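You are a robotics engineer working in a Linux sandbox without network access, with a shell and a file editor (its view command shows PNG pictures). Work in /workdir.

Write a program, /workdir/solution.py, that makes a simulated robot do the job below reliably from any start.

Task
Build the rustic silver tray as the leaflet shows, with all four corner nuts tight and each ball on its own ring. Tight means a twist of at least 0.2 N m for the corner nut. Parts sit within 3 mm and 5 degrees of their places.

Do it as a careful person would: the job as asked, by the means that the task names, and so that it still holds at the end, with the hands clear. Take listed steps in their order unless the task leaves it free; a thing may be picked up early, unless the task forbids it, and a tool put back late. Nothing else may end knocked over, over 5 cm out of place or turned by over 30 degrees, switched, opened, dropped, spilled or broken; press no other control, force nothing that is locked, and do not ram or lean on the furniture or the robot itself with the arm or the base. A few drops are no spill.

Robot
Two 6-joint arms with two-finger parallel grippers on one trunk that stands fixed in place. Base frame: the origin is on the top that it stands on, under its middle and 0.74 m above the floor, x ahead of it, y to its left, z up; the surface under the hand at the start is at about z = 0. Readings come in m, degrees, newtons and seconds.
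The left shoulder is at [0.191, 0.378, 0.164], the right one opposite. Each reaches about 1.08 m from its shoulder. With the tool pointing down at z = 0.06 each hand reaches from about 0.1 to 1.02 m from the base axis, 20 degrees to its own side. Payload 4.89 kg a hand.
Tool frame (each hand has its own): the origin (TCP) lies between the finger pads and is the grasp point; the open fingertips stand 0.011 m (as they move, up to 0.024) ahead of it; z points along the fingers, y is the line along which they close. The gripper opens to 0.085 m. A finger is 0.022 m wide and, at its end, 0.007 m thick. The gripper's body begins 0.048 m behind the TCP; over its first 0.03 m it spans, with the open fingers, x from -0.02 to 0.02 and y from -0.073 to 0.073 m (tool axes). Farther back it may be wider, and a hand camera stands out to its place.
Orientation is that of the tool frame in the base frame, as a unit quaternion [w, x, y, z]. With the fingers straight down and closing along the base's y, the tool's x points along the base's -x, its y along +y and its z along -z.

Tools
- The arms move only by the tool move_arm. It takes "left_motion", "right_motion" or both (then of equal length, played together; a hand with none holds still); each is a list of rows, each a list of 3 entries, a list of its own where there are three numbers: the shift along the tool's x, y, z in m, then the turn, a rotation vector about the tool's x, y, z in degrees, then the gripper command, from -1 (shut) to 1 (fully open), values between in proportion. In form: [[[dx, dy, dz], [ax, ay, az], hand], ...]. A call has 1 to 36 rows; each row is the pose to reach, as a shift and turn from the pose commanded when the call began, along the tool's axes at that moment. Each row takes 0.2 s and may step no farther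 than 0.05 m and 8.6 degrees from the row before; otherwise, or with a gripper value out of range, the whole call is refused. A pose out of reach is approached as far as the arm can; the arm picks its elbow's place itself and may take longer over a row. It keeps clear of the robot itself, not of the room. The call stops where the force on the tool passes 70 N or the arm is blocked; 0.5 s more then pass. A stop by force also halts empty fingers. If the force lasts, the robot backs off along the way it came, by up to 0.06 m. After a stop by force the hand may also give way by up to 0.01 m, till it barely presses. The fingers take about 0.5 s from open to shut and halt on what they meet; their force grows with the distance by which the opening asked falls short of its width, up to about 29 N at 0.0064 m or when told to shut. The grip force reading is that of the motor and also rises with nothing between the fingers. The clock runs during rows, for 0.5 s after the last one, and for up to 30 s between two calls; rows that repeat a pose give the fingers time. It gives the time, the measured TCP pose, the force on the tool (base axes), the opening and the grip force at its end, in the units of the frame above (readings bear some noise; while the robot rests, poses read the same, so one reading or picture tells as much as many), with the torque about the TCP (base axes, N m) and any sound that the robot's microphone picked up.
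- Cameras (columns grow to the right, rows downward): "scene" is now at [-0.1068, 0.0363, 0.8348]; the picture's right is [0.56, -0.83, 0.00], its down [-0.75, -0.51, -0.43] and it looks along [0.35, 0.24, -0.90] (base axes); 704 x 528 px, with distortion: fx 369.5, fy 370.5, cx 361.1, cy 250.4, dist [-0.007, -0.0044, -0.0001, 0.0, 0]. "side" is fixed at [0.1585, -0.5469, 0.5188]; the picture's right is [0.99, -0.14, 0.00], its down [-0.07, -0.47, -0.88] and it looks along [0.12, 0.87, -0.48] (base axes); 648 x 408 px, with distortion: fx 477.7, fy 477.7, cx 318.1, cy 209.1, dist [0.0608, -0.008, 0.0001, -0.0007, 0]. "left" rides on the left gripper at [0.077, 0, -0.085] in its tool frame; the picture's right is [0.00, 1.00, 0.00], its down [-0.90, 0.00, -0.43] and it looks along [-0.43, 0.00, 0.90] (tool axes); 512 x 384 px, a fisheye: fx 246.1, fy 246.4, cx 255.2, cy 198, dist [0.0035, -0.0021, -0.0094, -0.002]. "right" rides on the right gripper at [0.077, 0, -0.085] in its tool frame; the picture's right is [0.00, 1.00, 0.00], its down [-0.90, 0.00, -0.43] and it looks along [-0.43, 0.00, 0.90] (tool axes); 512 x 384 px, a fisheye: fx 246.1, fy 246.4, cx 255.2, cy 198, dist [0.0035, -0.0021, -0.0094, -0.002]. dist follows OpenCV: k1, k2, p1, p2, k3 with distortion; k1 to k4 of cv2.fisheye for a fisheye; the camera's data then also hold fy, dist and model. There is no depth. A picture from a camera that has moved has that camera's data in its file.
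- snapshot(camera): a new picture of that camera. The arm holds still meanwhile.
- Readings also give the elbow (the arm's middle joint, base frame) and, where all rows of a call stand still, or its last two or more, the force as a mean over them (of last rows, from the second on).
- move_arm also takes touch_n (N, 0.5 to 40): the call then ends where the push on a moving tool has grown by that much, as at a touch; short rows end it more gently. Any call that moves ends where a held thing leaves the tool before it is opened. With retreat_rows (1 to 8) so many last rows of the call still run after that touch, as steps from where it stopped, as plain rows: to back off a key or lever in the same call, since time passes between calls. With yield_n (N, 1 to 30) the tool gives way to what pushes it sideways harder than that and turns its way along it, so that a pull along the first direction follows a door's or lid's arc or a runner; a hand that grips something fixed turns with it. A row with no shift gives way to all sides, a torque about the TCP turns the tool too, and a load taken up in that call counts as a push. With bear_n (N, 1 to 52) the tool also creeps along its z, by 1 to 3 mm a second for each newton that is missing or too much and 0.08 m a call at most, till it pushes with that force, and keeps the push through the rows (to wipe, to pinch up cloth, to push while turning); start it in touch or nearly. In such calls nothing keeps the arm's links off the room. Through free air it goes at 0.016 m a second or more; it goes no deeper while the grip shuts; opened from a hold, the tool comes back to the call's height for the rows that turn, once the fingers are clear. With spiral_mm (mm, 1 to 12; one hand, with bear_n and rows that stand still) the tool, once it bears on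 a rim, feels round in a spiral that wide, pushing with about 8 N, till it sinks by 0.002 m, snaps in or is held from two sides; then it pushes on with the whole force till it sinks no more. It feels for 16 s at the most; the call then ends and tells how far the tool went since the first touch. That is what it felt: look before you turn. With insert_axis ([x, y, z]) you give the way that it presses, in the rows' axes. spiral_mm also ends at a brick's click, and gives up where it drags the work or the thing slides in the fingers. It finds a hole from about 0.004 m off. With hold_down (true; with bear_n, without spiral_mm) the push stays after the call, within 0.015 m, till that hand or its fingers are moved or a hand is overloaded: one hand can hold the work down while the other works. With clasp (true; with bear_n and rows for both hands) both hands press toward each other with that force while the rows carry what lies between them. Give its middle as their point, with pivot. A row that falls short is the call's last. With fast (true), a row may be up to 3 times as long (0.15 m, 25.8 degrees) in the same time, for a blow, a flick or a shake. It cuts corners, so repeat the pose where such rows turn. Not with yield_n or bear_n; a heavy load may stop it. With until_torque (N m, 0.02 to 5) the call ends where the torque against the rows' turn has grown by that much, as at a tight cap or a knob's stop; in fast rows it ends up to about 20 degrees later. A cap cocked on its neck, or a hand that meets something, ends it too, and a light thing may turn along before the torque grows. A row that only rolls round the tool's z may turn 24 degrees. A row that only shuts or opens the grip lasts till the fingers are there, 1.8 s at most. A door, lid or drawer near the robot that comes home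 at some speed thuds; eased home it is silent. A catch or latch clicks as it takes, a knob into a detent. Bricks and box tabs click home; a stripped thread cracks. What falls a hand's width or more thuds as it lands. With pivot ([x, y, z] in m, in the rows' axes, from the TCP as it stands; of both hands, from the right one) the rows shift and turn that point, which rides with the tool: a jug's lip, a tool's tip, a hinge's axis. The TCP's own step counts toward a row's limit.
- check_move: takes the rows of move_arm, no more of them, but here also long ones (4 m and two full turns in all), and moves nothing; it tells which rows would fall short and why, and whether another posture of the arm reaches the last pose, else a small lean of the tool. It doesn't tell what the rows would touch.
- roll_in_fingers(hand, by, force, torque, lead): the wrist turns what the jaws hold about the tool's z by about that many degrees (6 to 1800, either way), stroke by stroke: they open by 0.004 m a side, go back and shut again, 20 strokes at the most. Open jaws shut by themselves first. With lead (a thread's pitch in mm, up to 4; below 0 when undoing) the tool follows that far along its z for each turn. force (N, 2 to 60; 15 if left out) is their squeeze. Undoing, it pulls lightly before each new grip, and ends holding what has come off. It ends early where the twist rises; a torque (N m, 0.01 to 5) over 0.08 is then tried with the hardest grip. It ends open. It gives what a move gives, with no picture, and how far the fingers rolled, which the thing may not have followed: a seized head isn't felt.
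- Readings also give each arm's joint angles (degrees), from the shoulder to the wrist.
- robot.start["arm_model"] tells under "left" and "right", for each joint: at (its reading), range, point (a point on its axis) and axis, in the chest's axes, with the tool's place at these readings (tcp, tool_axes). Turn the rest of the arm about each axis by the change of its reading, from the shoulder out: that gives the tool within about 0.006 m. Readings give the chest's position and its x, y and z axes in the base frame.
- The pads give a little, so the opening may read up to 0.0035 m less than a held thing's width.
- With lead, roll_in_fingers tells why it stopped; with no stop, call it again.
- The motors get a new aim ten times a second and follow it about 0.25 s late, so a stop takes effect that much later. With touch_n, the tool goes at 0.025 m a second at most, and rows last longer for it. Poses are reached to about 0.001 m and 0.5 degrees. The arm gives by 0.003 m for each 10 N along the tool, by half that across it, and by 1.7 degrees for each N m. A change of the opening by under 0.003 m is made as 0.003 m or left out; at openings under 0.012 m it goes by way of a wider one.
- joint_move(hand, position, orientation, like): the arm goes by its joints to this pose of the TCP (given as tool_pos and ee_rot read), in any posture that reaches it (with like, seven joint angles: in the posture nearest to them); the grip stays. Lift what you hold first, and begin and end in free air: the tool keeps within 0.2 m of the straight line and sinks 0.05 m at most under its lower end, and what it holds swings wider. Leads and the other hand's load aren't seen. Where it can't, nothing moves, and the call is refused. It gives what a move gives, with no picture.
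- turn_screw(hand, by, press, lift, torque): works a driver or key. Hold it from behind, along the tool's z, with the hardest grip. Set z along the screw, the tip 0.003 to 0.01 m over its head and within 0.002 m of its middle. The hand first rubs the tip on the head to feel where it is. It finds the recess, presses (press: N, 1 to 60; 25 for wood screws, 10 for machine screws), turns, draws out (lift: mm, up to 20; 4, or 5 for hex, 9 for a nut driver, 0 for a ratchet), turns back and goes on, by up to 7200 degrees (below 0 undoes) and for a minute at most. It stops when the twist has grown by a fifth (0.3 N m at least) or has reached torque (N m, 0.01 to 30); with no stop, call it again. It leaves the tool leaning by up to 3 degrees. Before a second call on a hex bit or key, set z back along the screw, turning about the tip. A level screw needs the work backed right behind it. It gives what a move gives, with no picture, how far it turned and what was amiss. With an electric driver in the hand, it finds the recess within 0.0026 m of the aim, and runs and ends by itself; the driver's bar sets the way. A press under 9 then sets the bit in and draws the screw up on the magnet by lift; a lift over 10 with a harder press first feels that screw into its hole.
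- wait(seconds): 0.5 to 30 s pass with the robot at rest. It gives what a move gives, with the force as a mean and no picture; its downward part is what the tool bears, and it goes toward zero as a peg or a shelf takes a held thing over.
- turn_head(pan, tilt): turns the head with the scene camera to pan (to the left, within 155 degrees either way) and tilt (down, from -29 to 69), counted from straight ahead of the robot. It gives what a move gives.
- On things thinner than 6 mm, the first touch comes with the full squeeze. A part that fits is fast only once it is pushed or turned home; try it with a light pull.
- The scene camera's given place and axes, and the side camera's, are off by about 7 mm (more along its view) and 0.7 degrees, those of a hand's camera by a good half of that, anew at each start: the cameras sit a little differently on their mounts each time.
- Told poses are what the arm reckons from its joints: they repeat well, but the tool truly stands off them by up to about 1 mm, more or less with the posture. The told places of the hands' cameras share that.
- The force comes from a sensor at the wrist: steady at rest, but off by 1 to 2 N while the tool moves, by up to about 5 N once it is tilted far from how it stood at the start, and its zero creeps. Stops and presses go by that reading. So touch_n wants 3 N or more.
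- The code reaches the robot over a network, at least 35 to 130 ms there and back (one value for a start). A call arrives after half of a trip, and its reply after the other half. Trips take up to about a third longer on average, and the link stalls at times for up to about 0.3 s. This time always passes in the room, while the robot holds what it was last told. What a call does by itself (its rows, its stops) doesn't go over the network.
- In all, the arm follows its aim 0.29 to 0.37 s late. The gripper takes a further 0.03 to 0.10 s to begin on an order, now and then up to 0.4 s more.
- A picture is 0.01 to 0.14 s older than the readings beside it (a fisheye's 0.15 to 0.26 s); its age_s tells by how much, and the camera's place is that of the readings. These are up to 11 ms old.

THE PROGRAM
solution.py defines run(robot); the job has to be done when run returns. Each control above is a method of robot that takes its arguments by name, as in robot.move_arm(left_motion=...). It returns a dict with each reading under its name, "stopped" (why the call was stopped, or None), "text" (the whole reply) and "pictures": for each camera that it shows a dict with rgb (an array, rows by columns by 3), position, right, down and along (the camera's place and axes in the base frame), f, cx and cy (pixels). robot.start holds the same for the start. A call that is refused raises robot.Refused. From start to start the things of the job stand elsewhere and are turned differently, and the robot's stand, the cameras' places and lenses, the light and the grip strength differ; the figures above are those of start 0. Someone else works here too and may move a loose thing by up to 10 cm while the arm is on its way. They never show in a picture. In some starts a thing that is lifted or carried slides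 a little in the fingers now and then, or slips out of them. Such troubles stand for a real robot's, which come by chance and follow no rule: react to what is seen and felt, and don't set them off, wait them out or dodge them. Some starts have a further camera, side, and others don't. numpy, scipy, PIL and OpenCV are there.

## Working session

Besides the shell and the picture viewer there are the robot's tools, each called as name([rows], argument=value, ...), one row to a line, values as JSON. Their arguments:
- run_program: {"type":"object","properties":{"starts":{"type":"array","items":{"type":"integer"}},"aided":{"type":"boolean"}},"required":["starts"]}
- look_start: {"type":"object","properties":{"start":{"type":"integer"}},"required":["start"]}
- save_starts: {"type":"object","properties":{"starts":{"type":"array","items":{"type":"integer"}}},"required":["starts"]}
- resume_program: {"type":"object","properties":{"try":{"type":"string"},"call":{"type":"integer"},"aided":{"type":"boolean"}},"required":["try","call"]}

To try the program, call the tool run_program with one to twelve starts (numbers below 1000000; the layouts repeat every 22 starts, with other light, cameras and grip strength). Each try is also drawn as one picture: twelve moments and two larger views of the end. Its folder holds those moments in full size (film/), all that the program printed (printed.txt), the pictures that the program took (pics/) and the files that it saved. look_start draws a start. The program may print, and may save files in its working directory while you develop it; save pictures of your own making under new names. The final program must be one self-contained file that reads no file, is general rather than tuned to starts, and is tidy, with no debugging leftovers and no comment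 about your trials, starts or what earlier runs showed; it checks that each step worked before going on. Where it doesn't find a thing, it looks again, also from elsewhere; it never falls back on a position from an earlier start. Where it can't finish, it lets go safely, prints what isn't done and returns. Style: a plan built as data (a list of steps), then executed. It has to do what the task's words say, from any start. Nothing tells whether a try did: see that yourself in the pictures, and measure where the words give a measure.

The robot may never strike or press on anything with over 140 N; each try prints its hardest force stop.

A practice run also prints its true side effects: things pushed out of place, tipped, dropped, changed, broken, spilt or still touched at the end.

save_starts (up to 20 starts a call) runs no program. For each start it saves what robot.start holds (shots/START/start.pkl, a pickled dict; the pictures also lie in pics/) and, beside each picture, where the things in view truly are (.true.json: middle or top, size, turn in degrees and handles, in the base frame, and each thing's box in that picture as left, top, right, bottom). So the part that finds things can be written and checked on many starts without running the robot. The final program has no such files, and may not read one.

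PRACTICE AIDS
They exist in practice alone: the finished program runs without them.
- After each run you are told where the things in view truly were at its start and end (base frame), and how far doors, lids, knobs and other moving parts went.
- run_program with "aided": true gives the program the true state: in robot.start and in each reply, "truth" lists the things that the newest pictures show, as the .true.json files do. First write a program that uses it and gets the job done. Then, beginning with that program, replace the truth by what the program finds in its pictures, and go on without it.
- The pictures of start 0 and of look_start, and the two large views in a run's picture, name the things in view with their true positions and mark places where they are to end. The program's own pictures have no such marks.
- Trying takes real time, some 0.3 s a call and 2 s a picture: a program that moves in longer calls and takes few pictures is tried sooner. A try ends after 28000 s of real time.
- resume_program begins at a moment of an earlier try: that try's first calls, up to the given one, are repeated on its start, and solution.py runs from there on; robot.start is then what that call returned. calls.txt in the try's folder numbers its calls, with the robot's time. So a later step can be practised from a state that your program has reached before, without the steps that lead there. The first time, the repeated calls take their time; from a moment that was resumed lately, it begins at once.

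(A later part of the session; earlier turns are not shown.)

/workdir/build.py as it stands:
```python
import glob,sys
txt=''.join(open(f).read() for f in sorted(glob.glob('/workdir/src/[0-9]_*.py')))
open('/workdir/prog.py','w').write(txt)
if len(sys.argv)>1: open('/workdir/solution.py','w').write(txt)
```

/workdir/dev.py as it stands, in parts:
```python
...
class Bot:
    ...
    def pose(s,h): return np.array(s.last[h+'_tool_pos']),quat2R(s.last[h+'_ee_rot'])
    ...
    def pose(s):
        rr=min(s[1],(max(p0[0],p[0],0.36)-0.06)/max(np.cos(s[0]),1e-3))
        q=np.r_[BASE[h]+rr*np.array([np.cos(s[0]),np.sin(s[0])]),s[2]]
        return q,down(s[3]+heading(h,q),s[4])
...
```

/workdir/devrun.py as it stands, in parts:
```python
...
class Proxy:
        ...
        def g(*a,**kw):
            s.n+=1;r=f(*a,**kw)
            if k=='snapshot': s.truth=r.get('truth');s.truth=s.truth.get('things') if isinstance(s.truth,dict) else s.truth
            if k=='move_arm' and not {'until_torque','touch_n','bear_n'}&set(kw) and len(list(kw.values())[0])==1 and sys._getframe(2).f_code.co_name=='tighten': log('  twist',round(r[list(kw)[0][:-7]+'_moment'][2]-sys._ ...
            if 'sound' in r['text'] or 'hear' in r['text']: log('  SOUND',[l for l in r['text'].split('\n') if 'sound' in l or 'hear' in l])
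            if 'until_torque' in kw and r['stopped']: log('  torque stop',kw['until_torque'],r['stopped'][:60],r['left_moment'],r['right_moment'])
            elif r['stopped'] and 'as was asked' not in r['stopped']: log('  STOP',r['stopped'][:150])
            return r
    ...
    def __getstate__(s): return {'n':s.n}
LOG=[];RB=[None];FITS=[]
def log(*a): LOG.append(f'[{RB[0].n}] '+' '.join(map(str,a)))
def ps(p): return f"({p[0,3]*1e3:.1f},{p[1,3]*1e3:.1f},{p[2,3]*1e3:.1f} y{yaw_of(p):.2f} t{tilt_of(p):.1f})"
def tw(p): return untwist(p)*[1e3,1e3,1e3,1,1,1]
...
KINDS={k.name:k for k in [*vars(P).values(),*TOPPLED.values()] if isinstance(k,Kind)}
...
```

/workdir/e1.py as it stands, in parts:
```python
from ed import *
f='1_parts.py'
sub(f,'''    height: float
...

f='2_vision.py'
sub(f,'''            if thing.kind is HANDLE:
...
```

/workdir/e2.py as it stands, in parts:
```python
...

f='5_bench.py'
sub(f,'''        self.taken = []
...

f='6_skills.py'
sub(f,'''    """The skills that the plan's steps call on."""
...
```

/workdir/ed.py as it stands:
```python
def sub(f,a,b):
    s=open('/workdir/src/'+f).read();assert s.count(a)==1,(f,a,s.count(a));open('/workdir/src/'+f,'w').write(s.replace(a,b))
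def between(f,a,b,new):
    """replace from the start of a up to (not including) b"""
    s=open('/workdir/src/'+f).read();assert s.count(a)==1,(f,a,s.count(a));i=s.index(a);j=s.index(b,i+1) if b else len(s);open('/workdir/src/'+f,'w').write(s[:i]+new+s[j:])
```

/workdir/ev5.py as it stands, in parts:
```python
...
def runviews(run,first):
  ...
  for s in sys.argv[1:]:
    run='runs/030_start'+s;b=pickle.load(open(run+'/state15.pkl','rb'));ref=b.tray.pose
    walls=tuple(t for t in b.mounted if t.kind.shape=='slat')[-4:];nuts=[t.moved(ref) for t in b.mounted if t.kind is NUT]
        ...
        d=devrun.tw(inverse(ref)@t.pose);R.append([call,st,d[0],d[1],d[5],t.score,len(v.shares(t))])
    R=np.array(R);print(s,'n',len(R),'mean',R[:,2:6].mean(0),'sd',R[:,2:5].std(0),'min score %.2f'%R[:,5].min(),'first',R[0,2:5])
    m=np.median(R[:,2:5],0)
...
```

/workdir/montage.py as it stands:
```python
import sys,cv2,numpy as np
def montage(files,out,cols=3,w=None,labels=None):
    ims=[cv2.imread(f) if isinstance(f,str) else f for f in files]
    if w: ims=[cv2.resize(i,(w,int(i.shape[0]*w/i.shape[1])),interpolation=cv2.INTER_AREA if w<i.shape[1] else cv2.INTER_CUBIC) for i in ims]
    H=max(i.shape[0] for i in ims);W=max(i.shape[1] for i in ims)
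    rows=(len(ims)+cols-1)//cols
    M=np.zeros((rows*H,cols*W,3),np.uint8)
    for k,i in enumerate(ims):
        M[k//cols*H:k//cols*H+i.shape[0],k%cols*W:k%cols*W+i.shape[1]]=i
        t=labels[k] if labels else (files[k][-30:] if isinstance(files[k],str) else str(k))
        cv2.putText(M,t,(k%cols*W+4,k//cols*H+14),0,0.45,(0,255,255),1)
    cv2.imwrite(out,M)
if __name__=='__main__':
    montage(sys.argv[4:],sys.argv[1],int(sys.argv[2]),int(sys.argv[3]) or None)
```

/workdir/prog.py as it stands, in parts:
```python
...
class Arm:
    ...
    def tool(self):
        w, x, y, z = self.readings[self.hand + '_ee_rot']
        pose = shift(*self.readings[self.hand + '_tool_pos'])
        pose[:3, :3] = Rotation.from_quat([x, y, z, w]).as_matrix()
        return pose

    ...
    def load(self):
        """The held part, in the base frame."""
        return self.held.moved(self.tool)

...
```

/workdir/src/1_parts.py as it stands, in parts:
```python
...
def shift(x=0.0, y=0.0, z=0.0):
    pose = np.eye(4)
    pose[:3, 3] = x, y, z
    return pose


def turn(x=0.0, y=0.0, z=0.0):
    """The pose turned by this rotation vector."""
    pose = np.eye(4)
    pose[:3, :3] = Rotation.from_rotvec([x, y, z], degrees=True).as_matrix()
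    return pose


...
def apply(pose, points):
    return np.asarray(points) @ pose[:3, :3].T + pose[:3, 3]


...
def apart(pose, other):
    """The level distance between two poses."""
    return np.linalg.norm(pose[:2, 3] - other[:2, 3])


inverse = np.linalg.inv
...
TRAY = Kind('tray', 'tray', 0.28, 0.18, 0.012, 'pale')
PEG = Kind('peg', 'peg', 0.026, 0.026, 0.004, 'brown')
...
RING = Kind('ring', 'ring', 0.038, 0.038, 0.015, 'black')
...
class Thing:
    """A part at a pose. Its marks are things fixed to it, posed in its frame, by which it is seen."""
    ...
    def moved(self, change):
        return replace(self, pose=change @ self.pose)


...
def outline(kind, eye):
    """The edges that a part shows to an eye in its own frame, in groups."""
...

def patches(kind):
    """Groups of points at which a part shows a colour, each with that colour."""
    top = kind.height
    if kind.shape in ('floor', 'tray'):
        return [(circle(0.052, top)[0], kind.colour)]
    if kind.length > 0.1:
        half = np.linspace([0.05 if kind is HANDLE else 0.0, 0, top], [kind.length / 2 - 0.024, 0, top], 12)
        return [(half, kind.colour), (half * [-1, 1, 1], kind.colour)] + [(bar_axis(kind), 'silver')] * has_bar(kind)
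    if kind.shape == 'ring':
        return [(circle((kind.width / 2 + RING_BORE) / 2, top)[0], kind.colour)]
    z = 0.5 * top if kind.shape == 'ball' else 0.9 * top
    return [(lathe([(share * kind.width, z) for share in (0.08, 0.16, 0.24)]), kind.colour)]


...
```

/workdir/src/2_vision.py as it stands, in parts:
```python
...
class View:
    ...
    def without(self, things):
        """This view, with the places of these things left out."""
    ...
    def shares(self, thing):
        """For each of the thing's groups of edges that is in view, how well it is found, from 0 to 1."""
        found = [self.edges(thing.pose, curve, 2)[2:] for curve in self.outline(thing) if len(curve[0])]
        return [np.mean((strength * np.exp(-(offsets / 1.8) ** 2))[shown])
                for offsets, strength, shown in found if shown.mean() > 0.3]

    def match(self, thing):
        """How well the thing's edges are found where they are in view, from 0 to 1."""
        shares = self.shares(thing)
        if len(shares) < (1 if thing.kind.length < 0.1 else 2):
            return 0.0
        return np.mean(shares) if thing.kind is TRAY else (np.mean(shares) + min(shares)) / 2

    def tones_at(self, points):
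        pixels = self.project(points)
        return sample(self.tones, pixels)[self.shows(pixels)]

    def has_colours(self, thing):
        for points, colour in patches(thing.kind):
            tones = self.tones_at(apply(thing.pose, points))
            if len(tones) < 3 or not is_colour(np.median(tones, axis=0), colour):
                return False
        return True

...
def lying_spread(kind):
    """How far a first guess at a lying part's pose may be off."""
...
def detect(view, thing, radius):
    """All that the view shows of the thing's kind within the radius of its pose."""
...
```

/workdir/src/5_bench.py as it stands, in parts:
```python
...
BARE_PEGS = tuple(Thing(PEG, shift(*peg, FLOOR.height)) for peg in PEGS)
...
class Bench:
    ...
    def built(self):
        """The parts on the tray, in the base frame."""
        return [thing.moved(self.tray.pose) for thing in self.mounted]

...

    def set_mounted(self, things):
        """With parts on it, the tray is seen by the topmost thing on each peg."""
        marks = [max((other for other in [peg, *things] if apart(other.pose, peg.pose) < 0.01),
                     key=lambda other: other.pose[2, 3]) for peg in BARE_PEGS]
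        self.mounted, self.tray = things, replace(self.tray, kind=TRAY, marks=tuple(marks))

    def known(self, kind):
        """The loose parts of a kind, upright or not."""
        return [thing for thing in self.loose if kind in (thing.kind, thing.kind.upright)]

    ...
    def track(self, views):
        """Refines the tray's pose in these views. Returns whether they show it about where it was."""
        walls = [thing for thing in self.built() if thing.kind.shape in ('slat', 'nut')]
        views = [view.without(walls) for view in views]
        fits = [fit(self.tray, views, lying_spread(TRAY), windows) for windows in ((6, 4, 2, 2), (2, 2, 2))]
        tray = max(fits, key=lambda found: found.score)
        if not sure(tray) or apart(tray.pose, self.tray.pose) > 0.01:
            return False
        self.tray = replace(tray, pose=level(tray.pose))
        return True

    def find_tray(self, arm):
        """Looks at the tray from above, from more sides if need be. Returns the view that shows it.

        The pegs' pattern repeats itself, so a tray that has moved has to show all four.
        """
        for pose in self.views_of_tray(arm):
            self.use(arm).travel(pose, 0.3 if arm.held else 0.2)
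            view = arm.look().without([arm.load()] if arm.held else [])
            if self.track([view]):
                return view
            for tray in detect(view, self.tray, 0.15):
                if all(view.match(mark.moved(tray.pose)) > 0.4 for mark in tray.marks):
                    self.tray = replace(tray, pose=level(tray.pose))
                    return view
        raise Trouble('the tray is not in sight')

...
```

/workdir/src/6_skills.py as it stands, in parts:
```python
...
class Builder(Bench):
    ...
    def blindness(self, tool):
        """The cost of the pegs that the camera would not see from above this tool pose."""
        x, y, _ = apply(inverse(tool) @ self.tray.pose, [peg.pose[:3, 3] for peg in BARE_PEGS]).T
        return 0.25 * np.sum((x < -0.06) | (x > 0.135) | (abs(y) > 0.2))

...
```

```bash
cd /workdir && cat > ev6.py <<'EOF'
from ev5 import *
def variant(sel):
    def edges_of(thing, eye):
        marks=[(m.pose,*g) for m in thing.marks for g in sel(m.kind,outline(m.kind, apply(inverse(m.pose), eye)))]
        return outline(thing.kind, eye) + [(apply(pose, points), tangents @ pose[:3, :3].T, excess) for pose, points, tangents, excess in marks]
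    P.edges_of=edges_of
VAR={'A face+bar':(lambda k,g:g[::2],0),'B bar':(lambda k,g:g[2:] if k is HANDLE else g[:1],0),'C face+bar+nut':(lambda k,g:g[::2],1),'D bar+nut':(lambda k,g:g[2:] if k is HANDLE else g[:1],1)}
for s in sys.argv[1:]:
    run='runs/030_start'+s;b=pickle.load(open(run+'/state15.pkl','rb'));ref=b.tray.pose
    walls=tuple(t for t in b.mounted if t.kind.shape=='slat')[-4:];nuts=tuple(t for t in b.mounted if t.kind is NUT)
    VS=list(runviews(run,14))[:36]
    for name,(sel,nut) in VAR.items():
        variant(sel);R=[];rng=np.random.default_rng(0)
        for call,st,v in VS:
            t=Thing(TRAY,ref@shift(*rng.normal(0,.0015,2))@turn(z=rng.normal(0,.5)),marks=walls+nuts*nut)
            t=max((fit(t,[v],lying_spread(TRAY),w) for w in ((6,4,2,2),(2,2,2))),key=lambda t:t.score)
            d=devrun.tw(inverse(ref)@t.pose);R.append([d[0],d[1],d[5],t.score])
        R=np.array(R);print('%3s %-15s'%(s,name),'mean',R.mean(0),'sd',R[:,:3].std(0),'worst x %.1f'%abs(R[:,0]-np.median(R[:,0])).max(),'min score %.2f'%R[:,3].min())
EOF
(python3 ev6.py 1 10 7 > /tmp/a.txt &  python3 ev6.py 11 4 6 > /tmp/b.txt; wait); cat /tmp/a.txt /tmp/b.txt
```

```text
  1 A face+bar      mean [-0.46 -0.19 -0.19  0.71] sd [0.61 0.21 0.04] worst x 1.8 min score 0.59
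  1 B bar           mean [-0.14 -0.16 -0.21  0.72] sd [2.22 0.21 0.04] worst x 7.5 min score 0.54
  1 C face+bar+nut  mean [-0.43 -0.22 -0.13  0.67] sd [0.42 0.21 0.05] worst x 1.2 min score 0.58
  1 D bar+nut       mean [-0.2  -0.21 -0.14  0.66] sd [1.33 0.2  0.06] worst x 7.4 min score 0.52
 10 A face+bar      mean [-0.32 -0.17 -0.08  0.69] sd [0.57 0.15 0.05] worst x 1.4 min score 0.56
 10 B bar           mean [ 0.05 -0.2  -0.07  0.71] sd [2.32 0.18 0.06] worst x 6.1 min score 0.49
 10 C face+bar+nut  mean [-0.26 -0.15 -0.05  0.65] sd [0.29 0.14 0.05] worst x 0.8 min score 0.55
 10 D bar+nut       mean [-0.12 -0.16 -0.05  0.66] sd [0.36 0.14 0.05] worst x 1.2 min score 0.54
  7 A face+bar      mean [-0.75 -0.58 -0.02  0.69] sd [0.9  0.23 0.04] worst x 4.4 min score 0.56
  7 B bar           mean [-0.27 -0.58  0.    0.7 ] sd [2.35 0.25 0.06] worst x 7.1 min score 0.58
  7 C face+bar+nut  mean [-0.81 -0.5   0.01  0.64] sd [0.84 0.23 0.06] worst x 4.5 min score 0.57
  7 D bar+nut       mean [-0.47 -0.51  0.03  0.63] sd [1.58 0.24 0.07] worst x 7.2 min score 0.52
 11 A face+bar      mean [-1.08 -0.77 -0.03  0.71] sd [0.39 0.23 0.04] worst x 1.1 min score 0.56
 11 B bar           mean [-1.04 -0.76 -0.04  0.73] sd [1.71 0.23 0.04] worst x 4.3 min score 0.58
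 11 C face+bar+nut  mean [-0.89 -0.67  0.02  0.67] sd [0.29 0.21 0.06] worst x 0.8 min score 0.53
 11 D bar+nut       mean [-0.55 -0.65  0.02  0.67] sd [0.51 0.21 0.08] worst x 1.8 min score 0.52
  4 A face+bar      mean [-0.68  0.76  0.12  0.73] sd [0.31 0.27 0.07] worst x 1.1 min score 0.63
  4 B bar           mean [-0.52  0.72  0.12  0.75] sd [1.7  0.32 0.07] worst x 4.2 min score 0.62
  4 C face+bar+nut  mean [-0.65  0.69  0.12  0.69] sd [0.29 0.29 0.07] worst x 1.1 min score 0.60
  4 D bar+nut       mean [-0.44  0.67  0.12  0.68] sd [0.84 0.3  0.07] worst x 3.0 min score 0.57
  6 A face+bar      mean [-0.94 -0.19 -0.2   0.68] sd [0.65 0.24 0.05] worst x 1.4 min score 0.59
  6 B bar           mean [-0.26 -0.17 -0.24  0.71] sd [2.71 0.25 0.03] worst x 10.0 min score 0.54
  6 C face+bar+nut  mean [-0.79 -0.16 -0.11  0.64] sd [0.43 0.24 0.1 ] worst x 1.0 min score 0.53
  6 D bar+nut       mean [-0.51 -0.14 -0.11  0.63] sd [0.52 0.25 0.1 ] worst x 1.2 min score 0.47
```

```bash
cd /workdir && cat > e3.py <<'EOF'
from ed import *
between('1_parts.py','def edges_of(thing, eye):','def patches','''def edges_of(thing, eye):
    """The outline of a thing together with that of its marks, less their holes, in its own frame."""
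    marks = [(mark.pose, *curve) for mark in thing.marks for curve in outline(mark.kind, apply(inverse(mark.pose), eye))[::2]]
    return outline(thing.kind, eye) + [(apply(pose, points), tangents @ pose[:3, :3].T, excess)
                                       for pose, points, tangents, excess in marks]


''')
sub('2_vision.py',"return np.mean(shares) if thing.kind is TRAY","return np.median(shares) if thing.kind is TRAY")
between('5_bench.py','    def set_mounted(self','    def known(','''    def set_mounted(self, things):
        """With parts on it, the tray is seen by its pegs, and once rings hide these, by the top of its frame."""
        rim = tuple(thing for thing in things if thing.kind.shape in ('slat', 'nut') and thing.pose[2, 3] > 0.03)
        marks = rim if any(thing.kind is RING for thing in things) else BARE_PEGS
        self.mounted, self.tray = things, replace(self.tray, kind=TRAY, marks=marks)

''')
sub('5_bench.py',"""        walls = [thing for thing in self.built() if thing.kind.shape in ('slat', 'nut')]
        views = [view.without(walls) for view in views]
""","""        if self.tray.marks[0].kind is PEG:
            views = [view.without(self.built()) for view in views]
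""")
sub('5_bench.py',"""                if all(view.match(mark.moved(tray.pose)) > 0.4 for mark in tray.marks):
""","""                if sum(share > 0.35 for share in view.shares(tray)) >= max(4, len(tray.marks) - 1):
""")
sub('5_bench.py',"The pegs' pattern repeats itself, so a tray that has moved has to show all four.","The pegs' pattern repeats itself, so a tray that has moved has to show itself whole.")
EOF
python3 e3.py; python3 build.py; cat > ev6.py <<'EOF'
from ev5 import *
for s in sys.argv[1:]:
    run='runs/030_start'+s;b=pickle.load(open(run+'/state15.pkl','rb'));b.set_mounted(b.mounted);ref=b.tray;T=[];N=[];D=[]
    for call,st,v in list(runviews(run,14))[:36]:
        b.tray=ref;ok=b.track([v]);T.append(b.tray.score*ok)
        for dx in (.012,-.022,.05):
            b.tray=replace(ref,pose=ref.pose@shift(dx));ok=b.track([v]);N.append(ok and apart(b.tray.pose,ref.pose)>.003)
            if N[-1]: print('   false',call,dx,'%.2f'%b.tray.score,len(v.shares(b.tray)))
        if v.tool[2,3]>.19 and len(D)<5:
            g=replace(ref,pose=ref.pose@shift(.05,.06)@turn(z=25))
            D.append([(round(1e3*apart(t.pose,ref.pose),1),round(float(t.score),2),int(sum(x>.35 for x in v.shares(t)))) for t in detect(v,g,.15)])
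    print(s,'true',np.sort(T)[:5],'false',sum(N),len(N),D)
EOF
(python3 ev6.py 1 10 7 > /tmp/a.txt &  python3 ev6.py 11 4 6 > /tmp/b.txt; wait); cat /tmp/a.txt /tmp/b.txt | cut -c1-220 | head -50
```

```text
Traceback (most recent call last):
  File "/workdir/ev6.py", line 5, in <module>
    b.tray=ref;ok=b.track([v]);T.append(b.tray.score*ok)
                  ~~~~~~~^^^^^
  File "/workdir/devrun.py", line 34, in new
    r=old(self,*a,**k);fn(self,r,*a,**k);return r
  File "/workdir/prog.py", line 1072, in track
    fits = [fit(self.tray, views, lying_spread(TRAY), windows) for windows in ((6, 4, 2, 2), (2, 2, 2))]
            ~~~^^^^^^^^^^^^^^^^^^^^^^^^^^^^^^^^^^^^^^^^^^^^^^^
  File "/workdir/devrun.py", line 42, in fit2
    for v in views: FITS.append((v.call,v.mount.copy(),v.tool,np.packbits(v.clear),r.kind.name,r.pose,r.score,[(m.kind.name,m.pose) for m in r.marks],sys._getframe(1).f_code.co_name))
                                 ^^^^^^
AttributeError: 'View' object has no attribute 'call'
Traceback (most recent call last):
  File "/workdir/ev6.py", line 5, in <module>
    b.tray=ref;ok=b.track([v]);T.append(b.tray.score*ok)
                  ~~~~~~~^^^^^
  File "/workdir/devrun.py", line 34, in new
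    r=old(self,*a,**k);fn(self,r,*a,**k);return r
  File "/workdir/prog.py", line 1072, in track
    fits = [fit(self.tray, views, lying_spread(TRAY), windows) for windows in ((6, 4, 2, 2), (2, 2, 2))]
            ~~~^^^^^^^^^^^^^^^^^^^^^^^^^^^^^^^^^^^^^^^^^^^^^^^
  File "/workdir/devrun.py", line 42, in fit2
    for v in views: FITS.append((v.call,v.mount.copy(),v.tool,np.packbits(v.clear),r.kind.name,r.pose,r.score,[(m.kind.name,m.pose) for m in r.marks],sys._getframe(1).f_code.co_name))
                                 ^^^^^^
AttributeError: 'View' object has no attribute 'call'
```

```bash
cd /workdir && sed -i 's/^RB\b.*//; s/^LOG=\[\];RB=\[None\];FITS=\[\]/LOG=[];RB=[type("N",(),{"n":0})];FITS=[];View.call=0/' devrun.py; (python3 ev6.py 1 10 7 > /tmp/a.txt &  python3 ev6.py 11 4 6 > /tmp/b.txt; wait); cat /tmp/a.txt /tmp/b.txt | sed 's/np.float64//g' | cut -c1-220 | head -40
```

```text
   false 610 -0.022 0.82 2
   false 612 0.012 0.64 4
   false 612 -0.022 0.91 3
   false 618 0.012 0.51 6
   false 665 0.012 0.83 2
   false 665 0.05 0.80 3
   false 669 0.012 0.94 3
   false 669 0.05 0.93 2
   false 671 0.012 0.93 3
   false 671 -0.022 0.54 4
   false 671 0.05 0.94 2
   false 687 -0.022 0.81 3
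   false 689 0.012 0.90 2
   false 689 -0.022 0.88 3
   false 694 0.012 0.51 6
   false 750 0.012 0.53 4
   false 750 0.05 0.83 2
   false 752 0.012 0.89 3
   false 752 0.05 0.90 2
   false 757 0.012 0.52 4
1 true [0.55 0.57 0.59 0.61 0.61] false 20 108 [[((0.4), 0.62, 9)], [((0.6), 0.68, 10)], [((0.9), 0.61, 10)], [((0.7), 0.68, 10)], [((0.6), 0.69, 10)]]
   false 575 -0.022 0.84 2
   false 577 0.012 0.93 3
   false 577 -0.022 0.95 3
   false 616 -0.022 0.48 8
   false 634 0.012 0.51 4
   false 634 0.05 0.76 3
   false 636 0.012 0.89 3
   false 636 -0.022 0.57 4
   false 636 0.05 0.92 2
   false 652 -0.022 0.77 3
   false 657 0.012 0.86 3
   false 657 -0.022 0.88 3
   false 701 -0.022 0.80 3
   false 703 0.012 0.86 3
   false 703 -0.022 0.89 3
10 true [0.52 0.53 0.55 0.56 0.57] false 15 108 [[((0.3), 0.59, 9)], [((0.3), 0.52, 9)], [((0.1), 0.65, 8)], [((0.7), 0.53, 9)], [((0.2), 0.65, 8)]]
   false 543 -0.022 0.80 2
   false 545 0.012 0.91 3
   false 545 -0.022 0.92 2
```

```bash
cd /workdir && python3 - <<'EOF'
from ed import *
sub('6_skills.py','''"""The cost of the pegs that the camera would not see from above this tool pose."""
        x, y, _ = apply(inverse(tool) @ self.tray.pose, [peg.pose[:3, 3] for peg in BARE_PEGS]).T''','''"""The cost of the tray's marks that the camera would not see from above this tool pose."""
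        x, y, _ = apply(inverse(tool) @ self.tray.pose, [mark.pose[:3, 3] for mark in self.tray.marks]).T''')
EOF
python3 build.py; sed -n '/^\[459\] ##/,$p' runs/030_start61/log.txt | grep -v "track True" | cut -c1-420 | head -22; python3 vv.py 3 600 30.61:462r 30.61:464r 30.9:112r 30.9:114r 30.1:71r 30.4:169r
```

```text
[459] ## cap nut 3: the left arm did not get to [0.28 0.03 0.09]: stopped in row 5 (left hand): the held thing left the tool; the commanded pose is now the measured one
[464]   note large silver ball(281.3,-92.5,11.5 y-0.00 t0.0)0.85 small silver ball(355.2,-94.1,8.0 y-0.00 t0.0)0.74 cap nut on its side(355.7,-90.1,30.1 y23.93 t0.0)0.72 small silver ball(209.2,-86.6,25.0 y-0.00 t0.0)0.66 cap nut(291.2,32.8,8.4 y-0.00 t0.0)0.57 cap nut on its side(333.1,-72.6,54.4 y136.79 t0.0)0.50 cap nut(440.6,52.2,23.7 y-0.00 t0.0)0.39 cap nut(303.5,196.3,34.0 y-0.00 t0.0)0.39
[465] choose cap nut left cost 3.58 (440.6,52.2,23.7 y-0.00 t0.0) tool (440.6,52.2,51.2 y-0.00 t0.0) -> (455.1,209.1,87.5 y-2.86 t0.0)
[473]   note small silver ball(354.3,-93.3,8.8 y-0.00 t0.0)0.75 cap nut(456.0,52.6,7.2 y-0.00 t0.0)0.63 cap nut(290.5,32.7,4.7 y-0.00 t0.0)0.56
[473]   examine False (440.6,52.2,23.7 y-0.00 t0.0) 0.39
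[473] choose cap nut left cost 5.47 (303.5,196.3,34.0 y-0.00 t0.0) tool (303.5,196.3,61.5 y75.00 t0.0) -> (455.1,209.1,87.5 y-2.86 t0.0)
[481]   note cap nut(292.2,30.7,4.7 y-0.00 t0.0)0.61
[481]   examine False (303.5,196.3,34.0 y-0.00 t0.0) 0.39
[481] choose cap nut left cost 6.49 (333.1,-72.6,54.4 y136.79 t0.0) tool (327.0,-66.8,86.2 y-43.21 t24.0) RELAY cap nut on its side (354.6,37.6,42.8 y90.00 t31.0)
[485]   examine True (333.7,-72.4,54.7 y137.52 t0.0) 0.47
[488] ## cap nut 3: the fingers missed the cap nut on its side
[491] choose cap nut right cost 6.44 (333.7,-72.4,54.7 y137.52 t0.0) tool (324.6,-64.0,86.1 y137.52 t34.0) RELAY cap nut on its side (354.6,19.0,45.9 y90.00 t21.0)
[502]   note large silver ball(281.5,-93.0,11.0 y-0.00 t0.0)0.94 small silver ball(354.6,-93.2,8.7 y-0.00 t0.0)0.92 small silver ball(283.9,-92.5,43.6 y-0.00 t0.0)0.59 cap nut(457.8,52.9,5.9 y-0.00 t0.0)0.59 cap nut(291.5,33.6,2.9 y-0.00 t0.0)0.54 cap nut(354.3,-92.4,40.3 y-0.00 t0.0)0.51
[502]   examine False (333.7,-72.4,54.7 y137.52 t0.0) 0.47
[502] choose cap nut left cost 4.39 (354.3,-92.4,40.3 y-0.00 t0.0) tool (354.3,-92.4,67.8 y105.00 t0.0) -> (455.1,209.1,87.5 y-2.86 t0.0)
[509]   examine True (355.4,-94.5,40.6 y-0.00 t0.0) 0.46
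[512] ## cap nut 3: the fingers missed the cap nut
[515] choose cap nut left cost 4.50 (355.4,-94.5,40.6 y-0.00 t0.0) tool (355.4,-94.5,68.1 y-90.00 t0.0) -> (455.1,209.1,87.5 y-2.86 t0.0)
[519]   examine True (355.3,-91.7,41.5 y-0.00 t0.0) 0.48
[522] ## cap nut 3: the fingers missed the cap nut
[525] choose cap nut left cost 4.01 (355.3,-91.7,41.5 y-0.00 t0.0) tool (355.3,-91.7,69.0 y60.00 t0.0) -> (455.1,209.1,87.5 y-2.86 t0.0)
[529]   examine True (354.5,-93.5,40.2 y-0.00 t0.0) 0.43
```

View /workdir/v/m1.png

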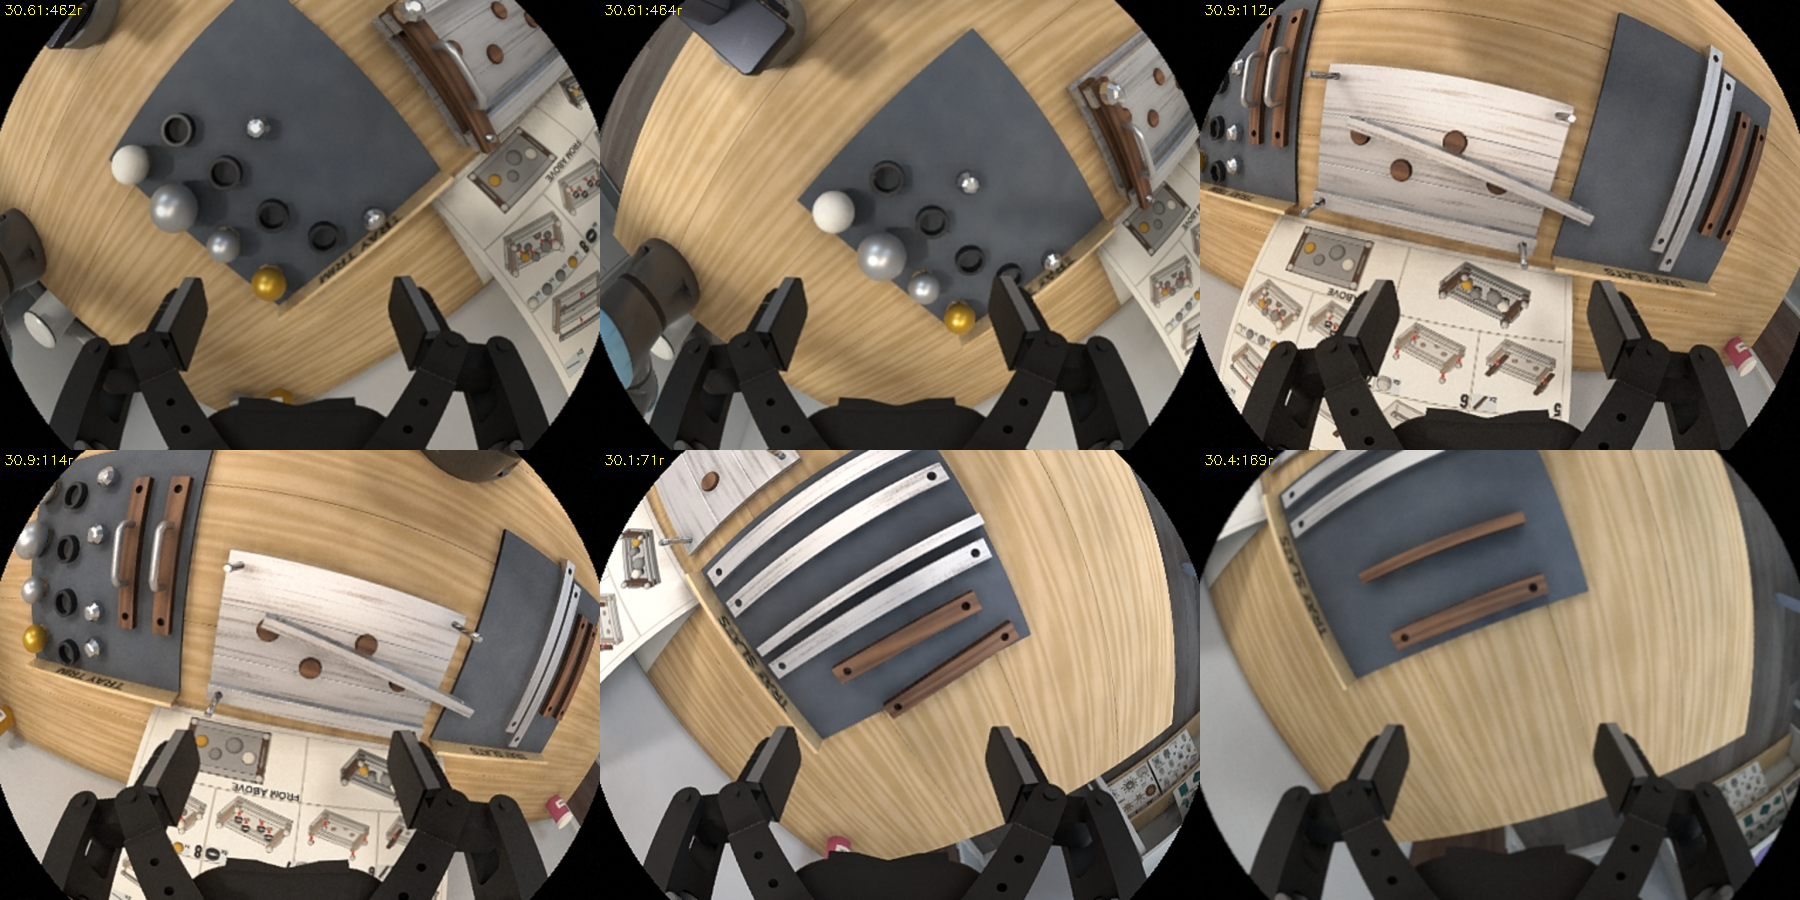

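```bash
cd /workdir
for f in runs/02[458]_*/log.txt runs/030_*/log.txt; do grep -E "##.*(left the tool|slipped out|does not go|fingers m|does not sit)" $f | grep -v "handle does not sit\|ball does not sit" | sed "s|^|$(echo $f | cut -c6-16) |; s/the \(left\|right\) arm did not get to//; s/stopped in //; s/(\(left\|right\) hand.*//" | cut -c1-125; done | head -70
```

```text
024_start17 [82] ## layer 1: long slat 2:  [0.46 0.32 0.1 ]: row 6 
024_start17 [181] ## layer 2: short slat 2:  [0.38 0.22 0.17]: row 6 
024_start17 [193] ## layer 2: short slat 2:  [0.42 0.79 0.11]: row 5 
024_start17 [205] ## layer 2: short slat 2: the fingers missed the short slat
024_start3/ [56] ## layer 1: long slat 1: the fingers met something on the way down to the long slat
024_start3/ [111] ## layer 2: short slat 1:  [0.35 0.25 0.11]: row 5 
028_start10 [264] ## layer 4: handle 1: the handle does not go over the posts
028_start10 [305] ## layer 4: handle 1: the handle does not go over the posts
028_start10 [1323] ## white ball: the fingers met something on the way down to the white ball
028_start10 [1343] ## white ball: the fingers met something on the way down to the white ball
028_start17 [78] ## layer 1: long slat 2: the fingers missed the long slat
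028_start17 [177] ## layer 3: long slat 1:  [0.31 0.32 0.13]: row 3 
028_start17 [304] ## layer 4: handle 1: the handle does not go over the posts
028_start17 [900] ## white ball: the fingers met something on the way down to the white ball
028_start17 [954] ## white ball: the fingers missed the white ball
028_start61 [178] ## layer 3: long slat 2:  [0.29 0.57 0.09]: row 5 
030_start1/ [68] ## layer 1: long slat 1:  [0.29 0.62 0.09]: row 5 
030_start1/ [110] ## layer 1: long slat 2: the fingers missed the long slat
030_start17 [72] ## layer 1: long slat 1: the long slat does not sit at its place
030_start17 [113] ## layer 1: long slat 1: the long slat does not go down to its place
030_start2/ [106] ## layer 1: long slat 2: the long slat does not go down to its place
030_start4/ [87] ## layer 1: long slat 1: the long slat does not go down to its place
030_start4/ [166] ## layer 2: short slat 1:  [0.3  0.71 0.09]: row 5 
030_start4/ [205] ## layer 2: short slat 2:  [0.3  0.78 0.07]: row 24 
030_start61 [106] ## layer 2: short slat 1:  [0.3  0.71 0.09]: row 5 
030_start61 [459] ## cap nut 3:  [0.28 0.03 0.09]: row 5 
030_start61 [488] ## cap nut 3: the fingers missed the cap nut on its side
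030_start61 [512] ## cap nut 3: the fingers missed the cap nut
030_start61 [522] ## cap nut 3: the fingers missed the cap nut
030_start61 [532] ## cap nut 3: the fingers missed the cap nut
030_start9/ [64] ## layer 1: long slat 1: the fingers met something on the way down to the long slat
030_start9/ [109] ## layer 1: long slat 2:  [0.31 0.31 0.13]: row 12 
```

```bash
cd /workdir && for x in "2:step 3:step 4" "4:step 2:step 3" "17:step 2:step 3"; do IFS=: read s a b <<< "$x"; echo "== $s"; sed -n "/$a /,/$b /p" runs/030_start$s/log.txt | grep -E "held|slip_on|##|misfit|sighted" | grep -v "bear" | sed 's/  */ /g; s/grip.*//' | cut -c1-120 | head -17; done
```

```text
== 2
[86] held [-44.69 0.33 25.42 0. -0. -0.02] 0.22 gap 0.0219 TRUE-est [29.1 -0.4 1.5] tilt 0
[88] held [-44.69 0.33 25.42 0. -0. -0.02] 0.22 gap 0.0219 
[92] held [-44.69 0.33 25.42 0. -0. -0.02] 0.22 gap 0.0219 TRUE-est [29.9 -0.7 1.8] tilt 1
[92] misfit 0.58 line_up 0.22 [ 0.29 -0.06 64.86 0.33 0.1 0.2 ]
[96] slip_on False held z 68.2 
[99] held [-44.69 0.33 25.42 0. -0. -0.02] 0.22 gap 0.0219 
[102] held [-44.69 0.33 25.42 0. -0. -0.02] 0.22 gap 0.0219 
[102] misfit 0.66 line_up 0.22 [-0.2 -0.19 64.83 -0.22 -0.07 -0.2 ]
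[106] slip_on False held z 64.9 
[106] ## layer 1: long slat 2: the long slat does not go down to its place
[116] sighted False z 0.7 t0.1 0.27
[133] held [-29.89 0.79 26.15 0. 0. 0.11] 0.95 gap 0.0219 TRUE-est [-1. -0.2 0.9] tilt 6
[135] held [-29.89 0.79 26.15 0. 0. 0.11] 0.95 gap 0.0219 TRUE-est [-0.5 -1. 1.1] tilt 1
[137] held [-29.89 0.79 26.15 0. 0. 0.11] 0.95 gap 0.0219 TRUE-est [-0.4 -1.1 0.7] tilt 0
[137] misfit 0.73 line_up 0.95 [ 0.06 -0.13 64.75 -0.29 -0.21 -0.27]
[140] slip_on True held z 12.6 
[147] misfit 0.30 sighted 0.76 [ 0.02 0.27 1.37 -0. -0.17 0.01]
== 4
[62] held [-44.52 -0.78 26.73 -0. 0. 0.08] 0.21 gap 0.0221 TRUE-est [29.9 0.9 0.8] tilt 0
[64] held [-44.52 -0.78 26.73 -0. 0. 0.08] 0.21 gap 0.0221 
[67] held [-44.52 -0.78 26.73 -0. 0. 0.08] 0.21 gap 0.0221 TRUE-est [29.9 0.6 1.1] tilt 1
[67] misfit 0.35 line_up 0.21 [ 0.08 -0.03 65.13 -0.09 0.08 -0.14]
[74] slip_on False held z 50.7 
[77] held [-44.52 -0.78 26.73 0. 0. 0.08] 0.21 gap 0.0221 
[80] held [-44.52 -0.78 26.73 0. 0. 0.08] 0.21 gap 0.0221 
[80] misfit 0.68 line_up 0.21 [-0.07 -0.31 65.47 0.23 0.26 -0.17]
[87] slip_on False held z 50.4 
[87] ## layer 1: long slat 1: the long slat does not go down to its place
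[97] sighted False z 6.1 t2.2 0.24
[117] held [-30.15 0.07 25.74 -0. 0. 0.03] 0.86 gap 0.0221 TRUE-est [-0.8 -0.3 0.7] tilt 0
[119] held [-30.15 0.07 25.74 -0. 0. 0.03] 0.86 gap 0.0221 TRUE-est [-0.5 -0.5 0.2] tilt 1
[123] held [-30.15 0.07 25.74 -0. 0. 0.03] 0.86 gap 0.0221 TRUE-est [ 0.3 -0.4 0.9] tilt 1
[123] misfit 0.44 line_up 0.86 [-0.09 -0.15 64.91 0.08 0.09 -0.13]
[126] slip_on True held z 12.6 
[133] misfit 1.88 sighted 0.68 [-0.02 -1.53 2.11 -0. -0.47 -0.16]
== 17
[57] held [-45.21 1.05 26.13 -0. -0. 0.21] 0.97 gap 0.0218 TRUE-est [-0.5 -0.8 0.4] tilt 0
[59] held [-47.25 1.04 26.13 -0. -0. 0.21] 0.57 gap 0.0218 TRUE-est [ 1.2 -2. 0.5] tilt 1
[62] held [-47.25 1.04 26.13 -0. -0. 0.21] 0.57 gap 0.0218 TRUE-est [ 1.7 -1.9 0.3] tilt 1
[62] misfit 0.69 line_up 0.57 [-0.33 -0.24 65.34 0.08 0.08 0.17]
[65] slip_on True held z 12.7 
[72] misfit 3.70 sighted 0.50 [-0.2 -1.77 1.59 -0. -0.2 0.88]
[72] sighted False z 13.6 t0.2 0.50
[72] ## layer 1: long slat 1: the long slat does not sit at its place
[78] misfit 3.84 sighted 0.50 [0.27 1.82 1.53 0. 0.51 0.92]
[78] sighted False z 13.5 t0.5 0.50
[87] held [-29.88 1.09 25.66 -0. -0. 0.11] 0.96 gap 0.0218 TRUE-est [-0.5 -0.9 0.9] tilt 0
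[89] held [-31.68 1.09 25.66 -0. -0. 0.11] 0.63 gap 0.0218 TRUE-est [ 1.6 -0.9 0.9] tilt 1
[93] held [-31.68 1.09 25.66 -0. -0. 0.11] 0.63 gap 0.0218 TRUE-est [ 1.6 -1.9 0.8] tilt 1
[93] misfit 0.59 line_up 0.63 [ 0.16 0.26 64.86 -0.32 -0.17 0.14]
[100] slip_on False held z 23.0 
[103] held [-31.68 1.09 25.66 -0. 0. 0.11] 0.63 gap 0.0218 TRUE-est [ 1.8 -0.9 -1.3] tilt 1
[106] held [-31.68 1.09 25.66 -0. 0. 0.11] 0.63 gap 0.0218 TRUE-est [ 1.7 -1.4 -0.9] tilt 0
```

```bash
cd /workdir && sed -n '/^\[109\] ##/,$p' runs/030_start9/log.txt | grep -v "track True" | sed 's/long slat/LS/g; s/on its side/side/g; s/tool.*//' | cut -c1-200 | head -32; grep -B3 -m1 "^\[86\]" runs/030_start2/log.txt | cut -c1-170
```

```text
[109] ## layer 1: LS 2: the left arm did not get to [0.31 0.31 0.13]: stopped in row 12 (left hand): the held thing left the 
[114]   note LS side(388.3,390.0,6.9 y78.95 t16.3)0.70
[119]   sighted False z 2.0 t0.6 0.29
[119] choose LS left cost 6.08 (388.3,390.0,6.9 y78.95 t16.3) 
[123]   examine False (379.4,389.9,16.8 y78.99 t1.2) 0.68
[123] choose LS left cost 6.03 (379.4,389.9,16.8 y78.99 t1.2) 
[131]   note LS side(298.9,340.0,2.5 y87.62 t8.6)0.58 LS side(383.1,389.6,12.6 y79.08 t8.4)0.58
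[131]   examine False (379.4,389.9,16.8 y78.99 t1.2) 0.68
[131] choose LS left cost 6.01 (383.1,389.6,12.6 y79.08 t8.4) 
[135]   examine False (379.1,389.9,17.2 y78.94 t1.3) 0.62
[135] choose LS left cost 6.03 (379.1,389.9,17.2 y78.94 t1.3) 
[143]   note LS side(299.4,339.7,3.2 y87.42 t9.0)0.58
[143]   examine False (379.1,389.9,17.2 y78.94 t1.3) 0.62
[143] choose LS left cost 6.09 (299.4,339.7,3.2 y87.42 t9.0) 
[151]   note LS side(386.1,390.1,18.8 y79.10 t16.9)0.76
[151]   examine False (299.4,339.7,3.2 y87.42 t9.0) 0.58
[151] choose LS left cost 6.05 (386.1,390.1,18.8 y79.10 t16.9) 
[155]   examine False (379.4,389.5,19.0 y78.99 t0.8) 0.64
[155] choose LS left cost 6.03 (379.4,389.5,19.0 y78.99 t0.8) 
[163]   note LS side(299.4,339.9,2.1 y87.61 t7.8)0.58 LS side(383.7,389.7,11.0 y79.03 t9.0)0.56
[163]   examine False (379.4,389.5,19.0 y78.99 t0.8) 0.64
[163] choose LS left cost 6.01 (383.7,389.7,11.0 y79.03 t9.0) 
[167]   examine False (379.3,389.9,16.9 y79.01 t0.8) 0.67
[167] ## layer 1: LS 2: the LS is never where it was last seen
[173]   sighted False z 1.7 t0.4 0.30
[173] choose LS left cost 6.65 (379.3,389.9,16.9 y79.01 t0.8) 
[181]   note 
[181]   examine False (379.3,389.9,16.9 y79.01 t0.8) 0.67
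[181] choose LS left cost 6.09 (299.4,339.9,2.1 y87.61 t7.8) 
[189]   note LS side(386.1,389.5,19.0 y79.11 t18.0)0.77
[189]   examine False (299.4,339.9,2.1 y87.61 t7.8) 0.58
[189] choose LS left cost 6.65 (386.1,389.5,19.0 y79.11 t18.0) 
[77] == step 3 layer 1: long slat 2 clock 219.0 real 252
[77] choose long slat right cost 1.60 (367.1,71.2,8.2 y0.33 t0.4) tool (322.2,71.0,34.2 y0.33 t0.4) -> (366.1,-297.1,37.7 y145.69 t0.0)
[81]   examine True (367.6,72.2,9.2 y0.04 t1.2) 0.95
[86]   held [-44.69   0.33  25.42   0.    -0.    -0.02] 0.22 gap 0.0219 TRUE-est [29.1 -0.4  1.5] tilt 0
```

```bash
cd /workdir && cat > t12.py <<'EOF'
import pickle,devrun
from off import *
from vv import load
F=pickle.load(open('runs/030_start9/fits.pkl','rb'))
for c in (121,123,125,127,137,139):
    fs=[f for f in F if f[0]==c]
    if not fs: continue
    v,_=load('runs/030_start9',c)
    for f in fs[:3]:
        t=Thing(devrun.KINDS[f[4]],f[5]);print(c,devrun.ps(f[5]),'%.2f'%f[6],np.round(v.shares(t),2),v.has_colours(t),[np.median(v.tones_at(apply(t.pose,p)),0) if len(v.tones_at(apply(t.pose,p))) else None for p,_ in patches(t.kind)])
EOF
python3 t12.py 2>&1 | cut -c1-200; python3 vv.py 2 700 30.9:123 30.9:127
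```

```text
121 (379.4,389.9,16.8 y78.99 t1.2) 0.68 [0.58 0.58] True [array([ 0.41, -0.15, -0.26], dtype=float32), array([ 0.41, -0.16, -0.27], dtype=float32)]
121 (390.8,389.2,14.2 y75.54 t31.7) 0.30 [0.26 0.25] True [array([ 0.42, -0.15, -0.26], dtype=float32), array([ 0.41, -0.15, -0.27], dtype=float32)]
121 (380.0,389.6,17.3 y78.97 t1.3) 0.70 [0.57 0.55] True [array([ 0.41, -0.15, -0.26], dtype=float32), array([ 0.41, -0.16, -0.27], dtype=float32)]
123 (379.4,389.9,16.8 y78.99 t1.2) 0.68 [0.76 0.86] True [array([ 0.48, -0.14, -0.28], dtype=float32), array([ 0.46, -0.15, -0.29], dtype=float32)]
123 (390.8,389.2,14.2 y75.54 t31.7) 0.30 [0.43 0.3 ] True [array([ 0.5 , -0.15, -0.28], dtype=float32), array([ 0.48, -0.15, -0.29], dtype=float32)]
123 (380.0,389.6,17.3 y78.97 t1.3) 0.70 [0.81 0.96] True [array([ 0.49, -0.14, -0.28], dtype=float32), array([ 0.47, -0.15, -0.29], dtype=float32)]
125 (373.0,390.8,20.1 y79.03 t18.9) 0.52 [0.75 0.69] True [array([ 0.38, -0.17, -0.27], dtype=float32), array([ 0.4 , -0.19, -0.29], dtype=float32)]
125 (379.4,389.5,18.8 y78.93 t1.1) 0.52 [0.68 0.41] True [array([ 0.38, -0.18, -0.27], dtype=float32), array([ 0.4 , -0.19, -0.29], dtype=float32)]
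125 (372.8,390.5,22.2 y78.78 t19.2) 0.50 [0.79 0.64] True [array([ 0.39, -0.18, -0.27], dtype=float32), array([ 0.41, -0.2 , -0.29], dtype=float32)]
127 (373.0,390.8,20.1 y79.03 t18.9) 0.52 [0.54 0.26] True [array([ 0.55, -0.15, -0.28], dtype=float32), array([ 0.47, -0.15, -0.28], dtype=float32)]
127 (379.4,389.5,18.8 y78.93 t1.1) 0.52 [0.72 0.5 ] True [array([ 0.56, -0.15, -0.28], dtype=float32), array([ 0.48, -0.15, -0.28], dtype=float32)]
127 (372.8,390.5,22.2 y78.78 t19.2) 0.50 [0.54 0.26] True [array([ 0.55, -0.15, -0.28], dtype=float32), array([ 0.47, -0.15, -0.28], dtype=float32)]
137 (379.1,389.7,18.0 y79.03 t1.3) 0.54 [0.69 0.42] True [array([ 0.39, -0.15, -0.27], dtype=float32), array([ 0.45, -0.16, -0.28], dtype=float32)]
137 (379.4,389.5,18.4 y78.99 t0.8) 0.54 [0.69 0.42] True [array([ 0.4 , -0.15, -0.27], dtype=float32), array([ 0.45, -0.16, -0.28], dtype=float32)]
137 (373.3,390.5,21.2 y78.85 t17.2) 0.52 [0.81 0.69] True [array([ 0.4 , -0.15, -0.27], dtype=float32), array([ 0.45, -0.16, -0.28], dtype=float32)]
139 (379.1,389.7,18.0 y79.03 t1.3) 0.54 [0.7  0.55] True [array([ 0.55, -0.15, -0.28], dtype=float32), array([ 0.49, -0.15, -0.28], dtype=float32)]
139 (379.4,389.5,18.4 y78.99 t0.8) 0.54 [0.71 0.55] True [array([ 0.55, -0.15, -0.28], dtype=float32), array([ 0.48, -0.15, -0.28], dtype=float32)]
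139 (373.3,390.5,21.2 y78.85 t17.2) 0.52 [0.54 0.24] True [array([ 0.55, -0.15, -0.28], dtype=float32), array([ 0.47, -0.15, -0.28], dtype=float32)]
```

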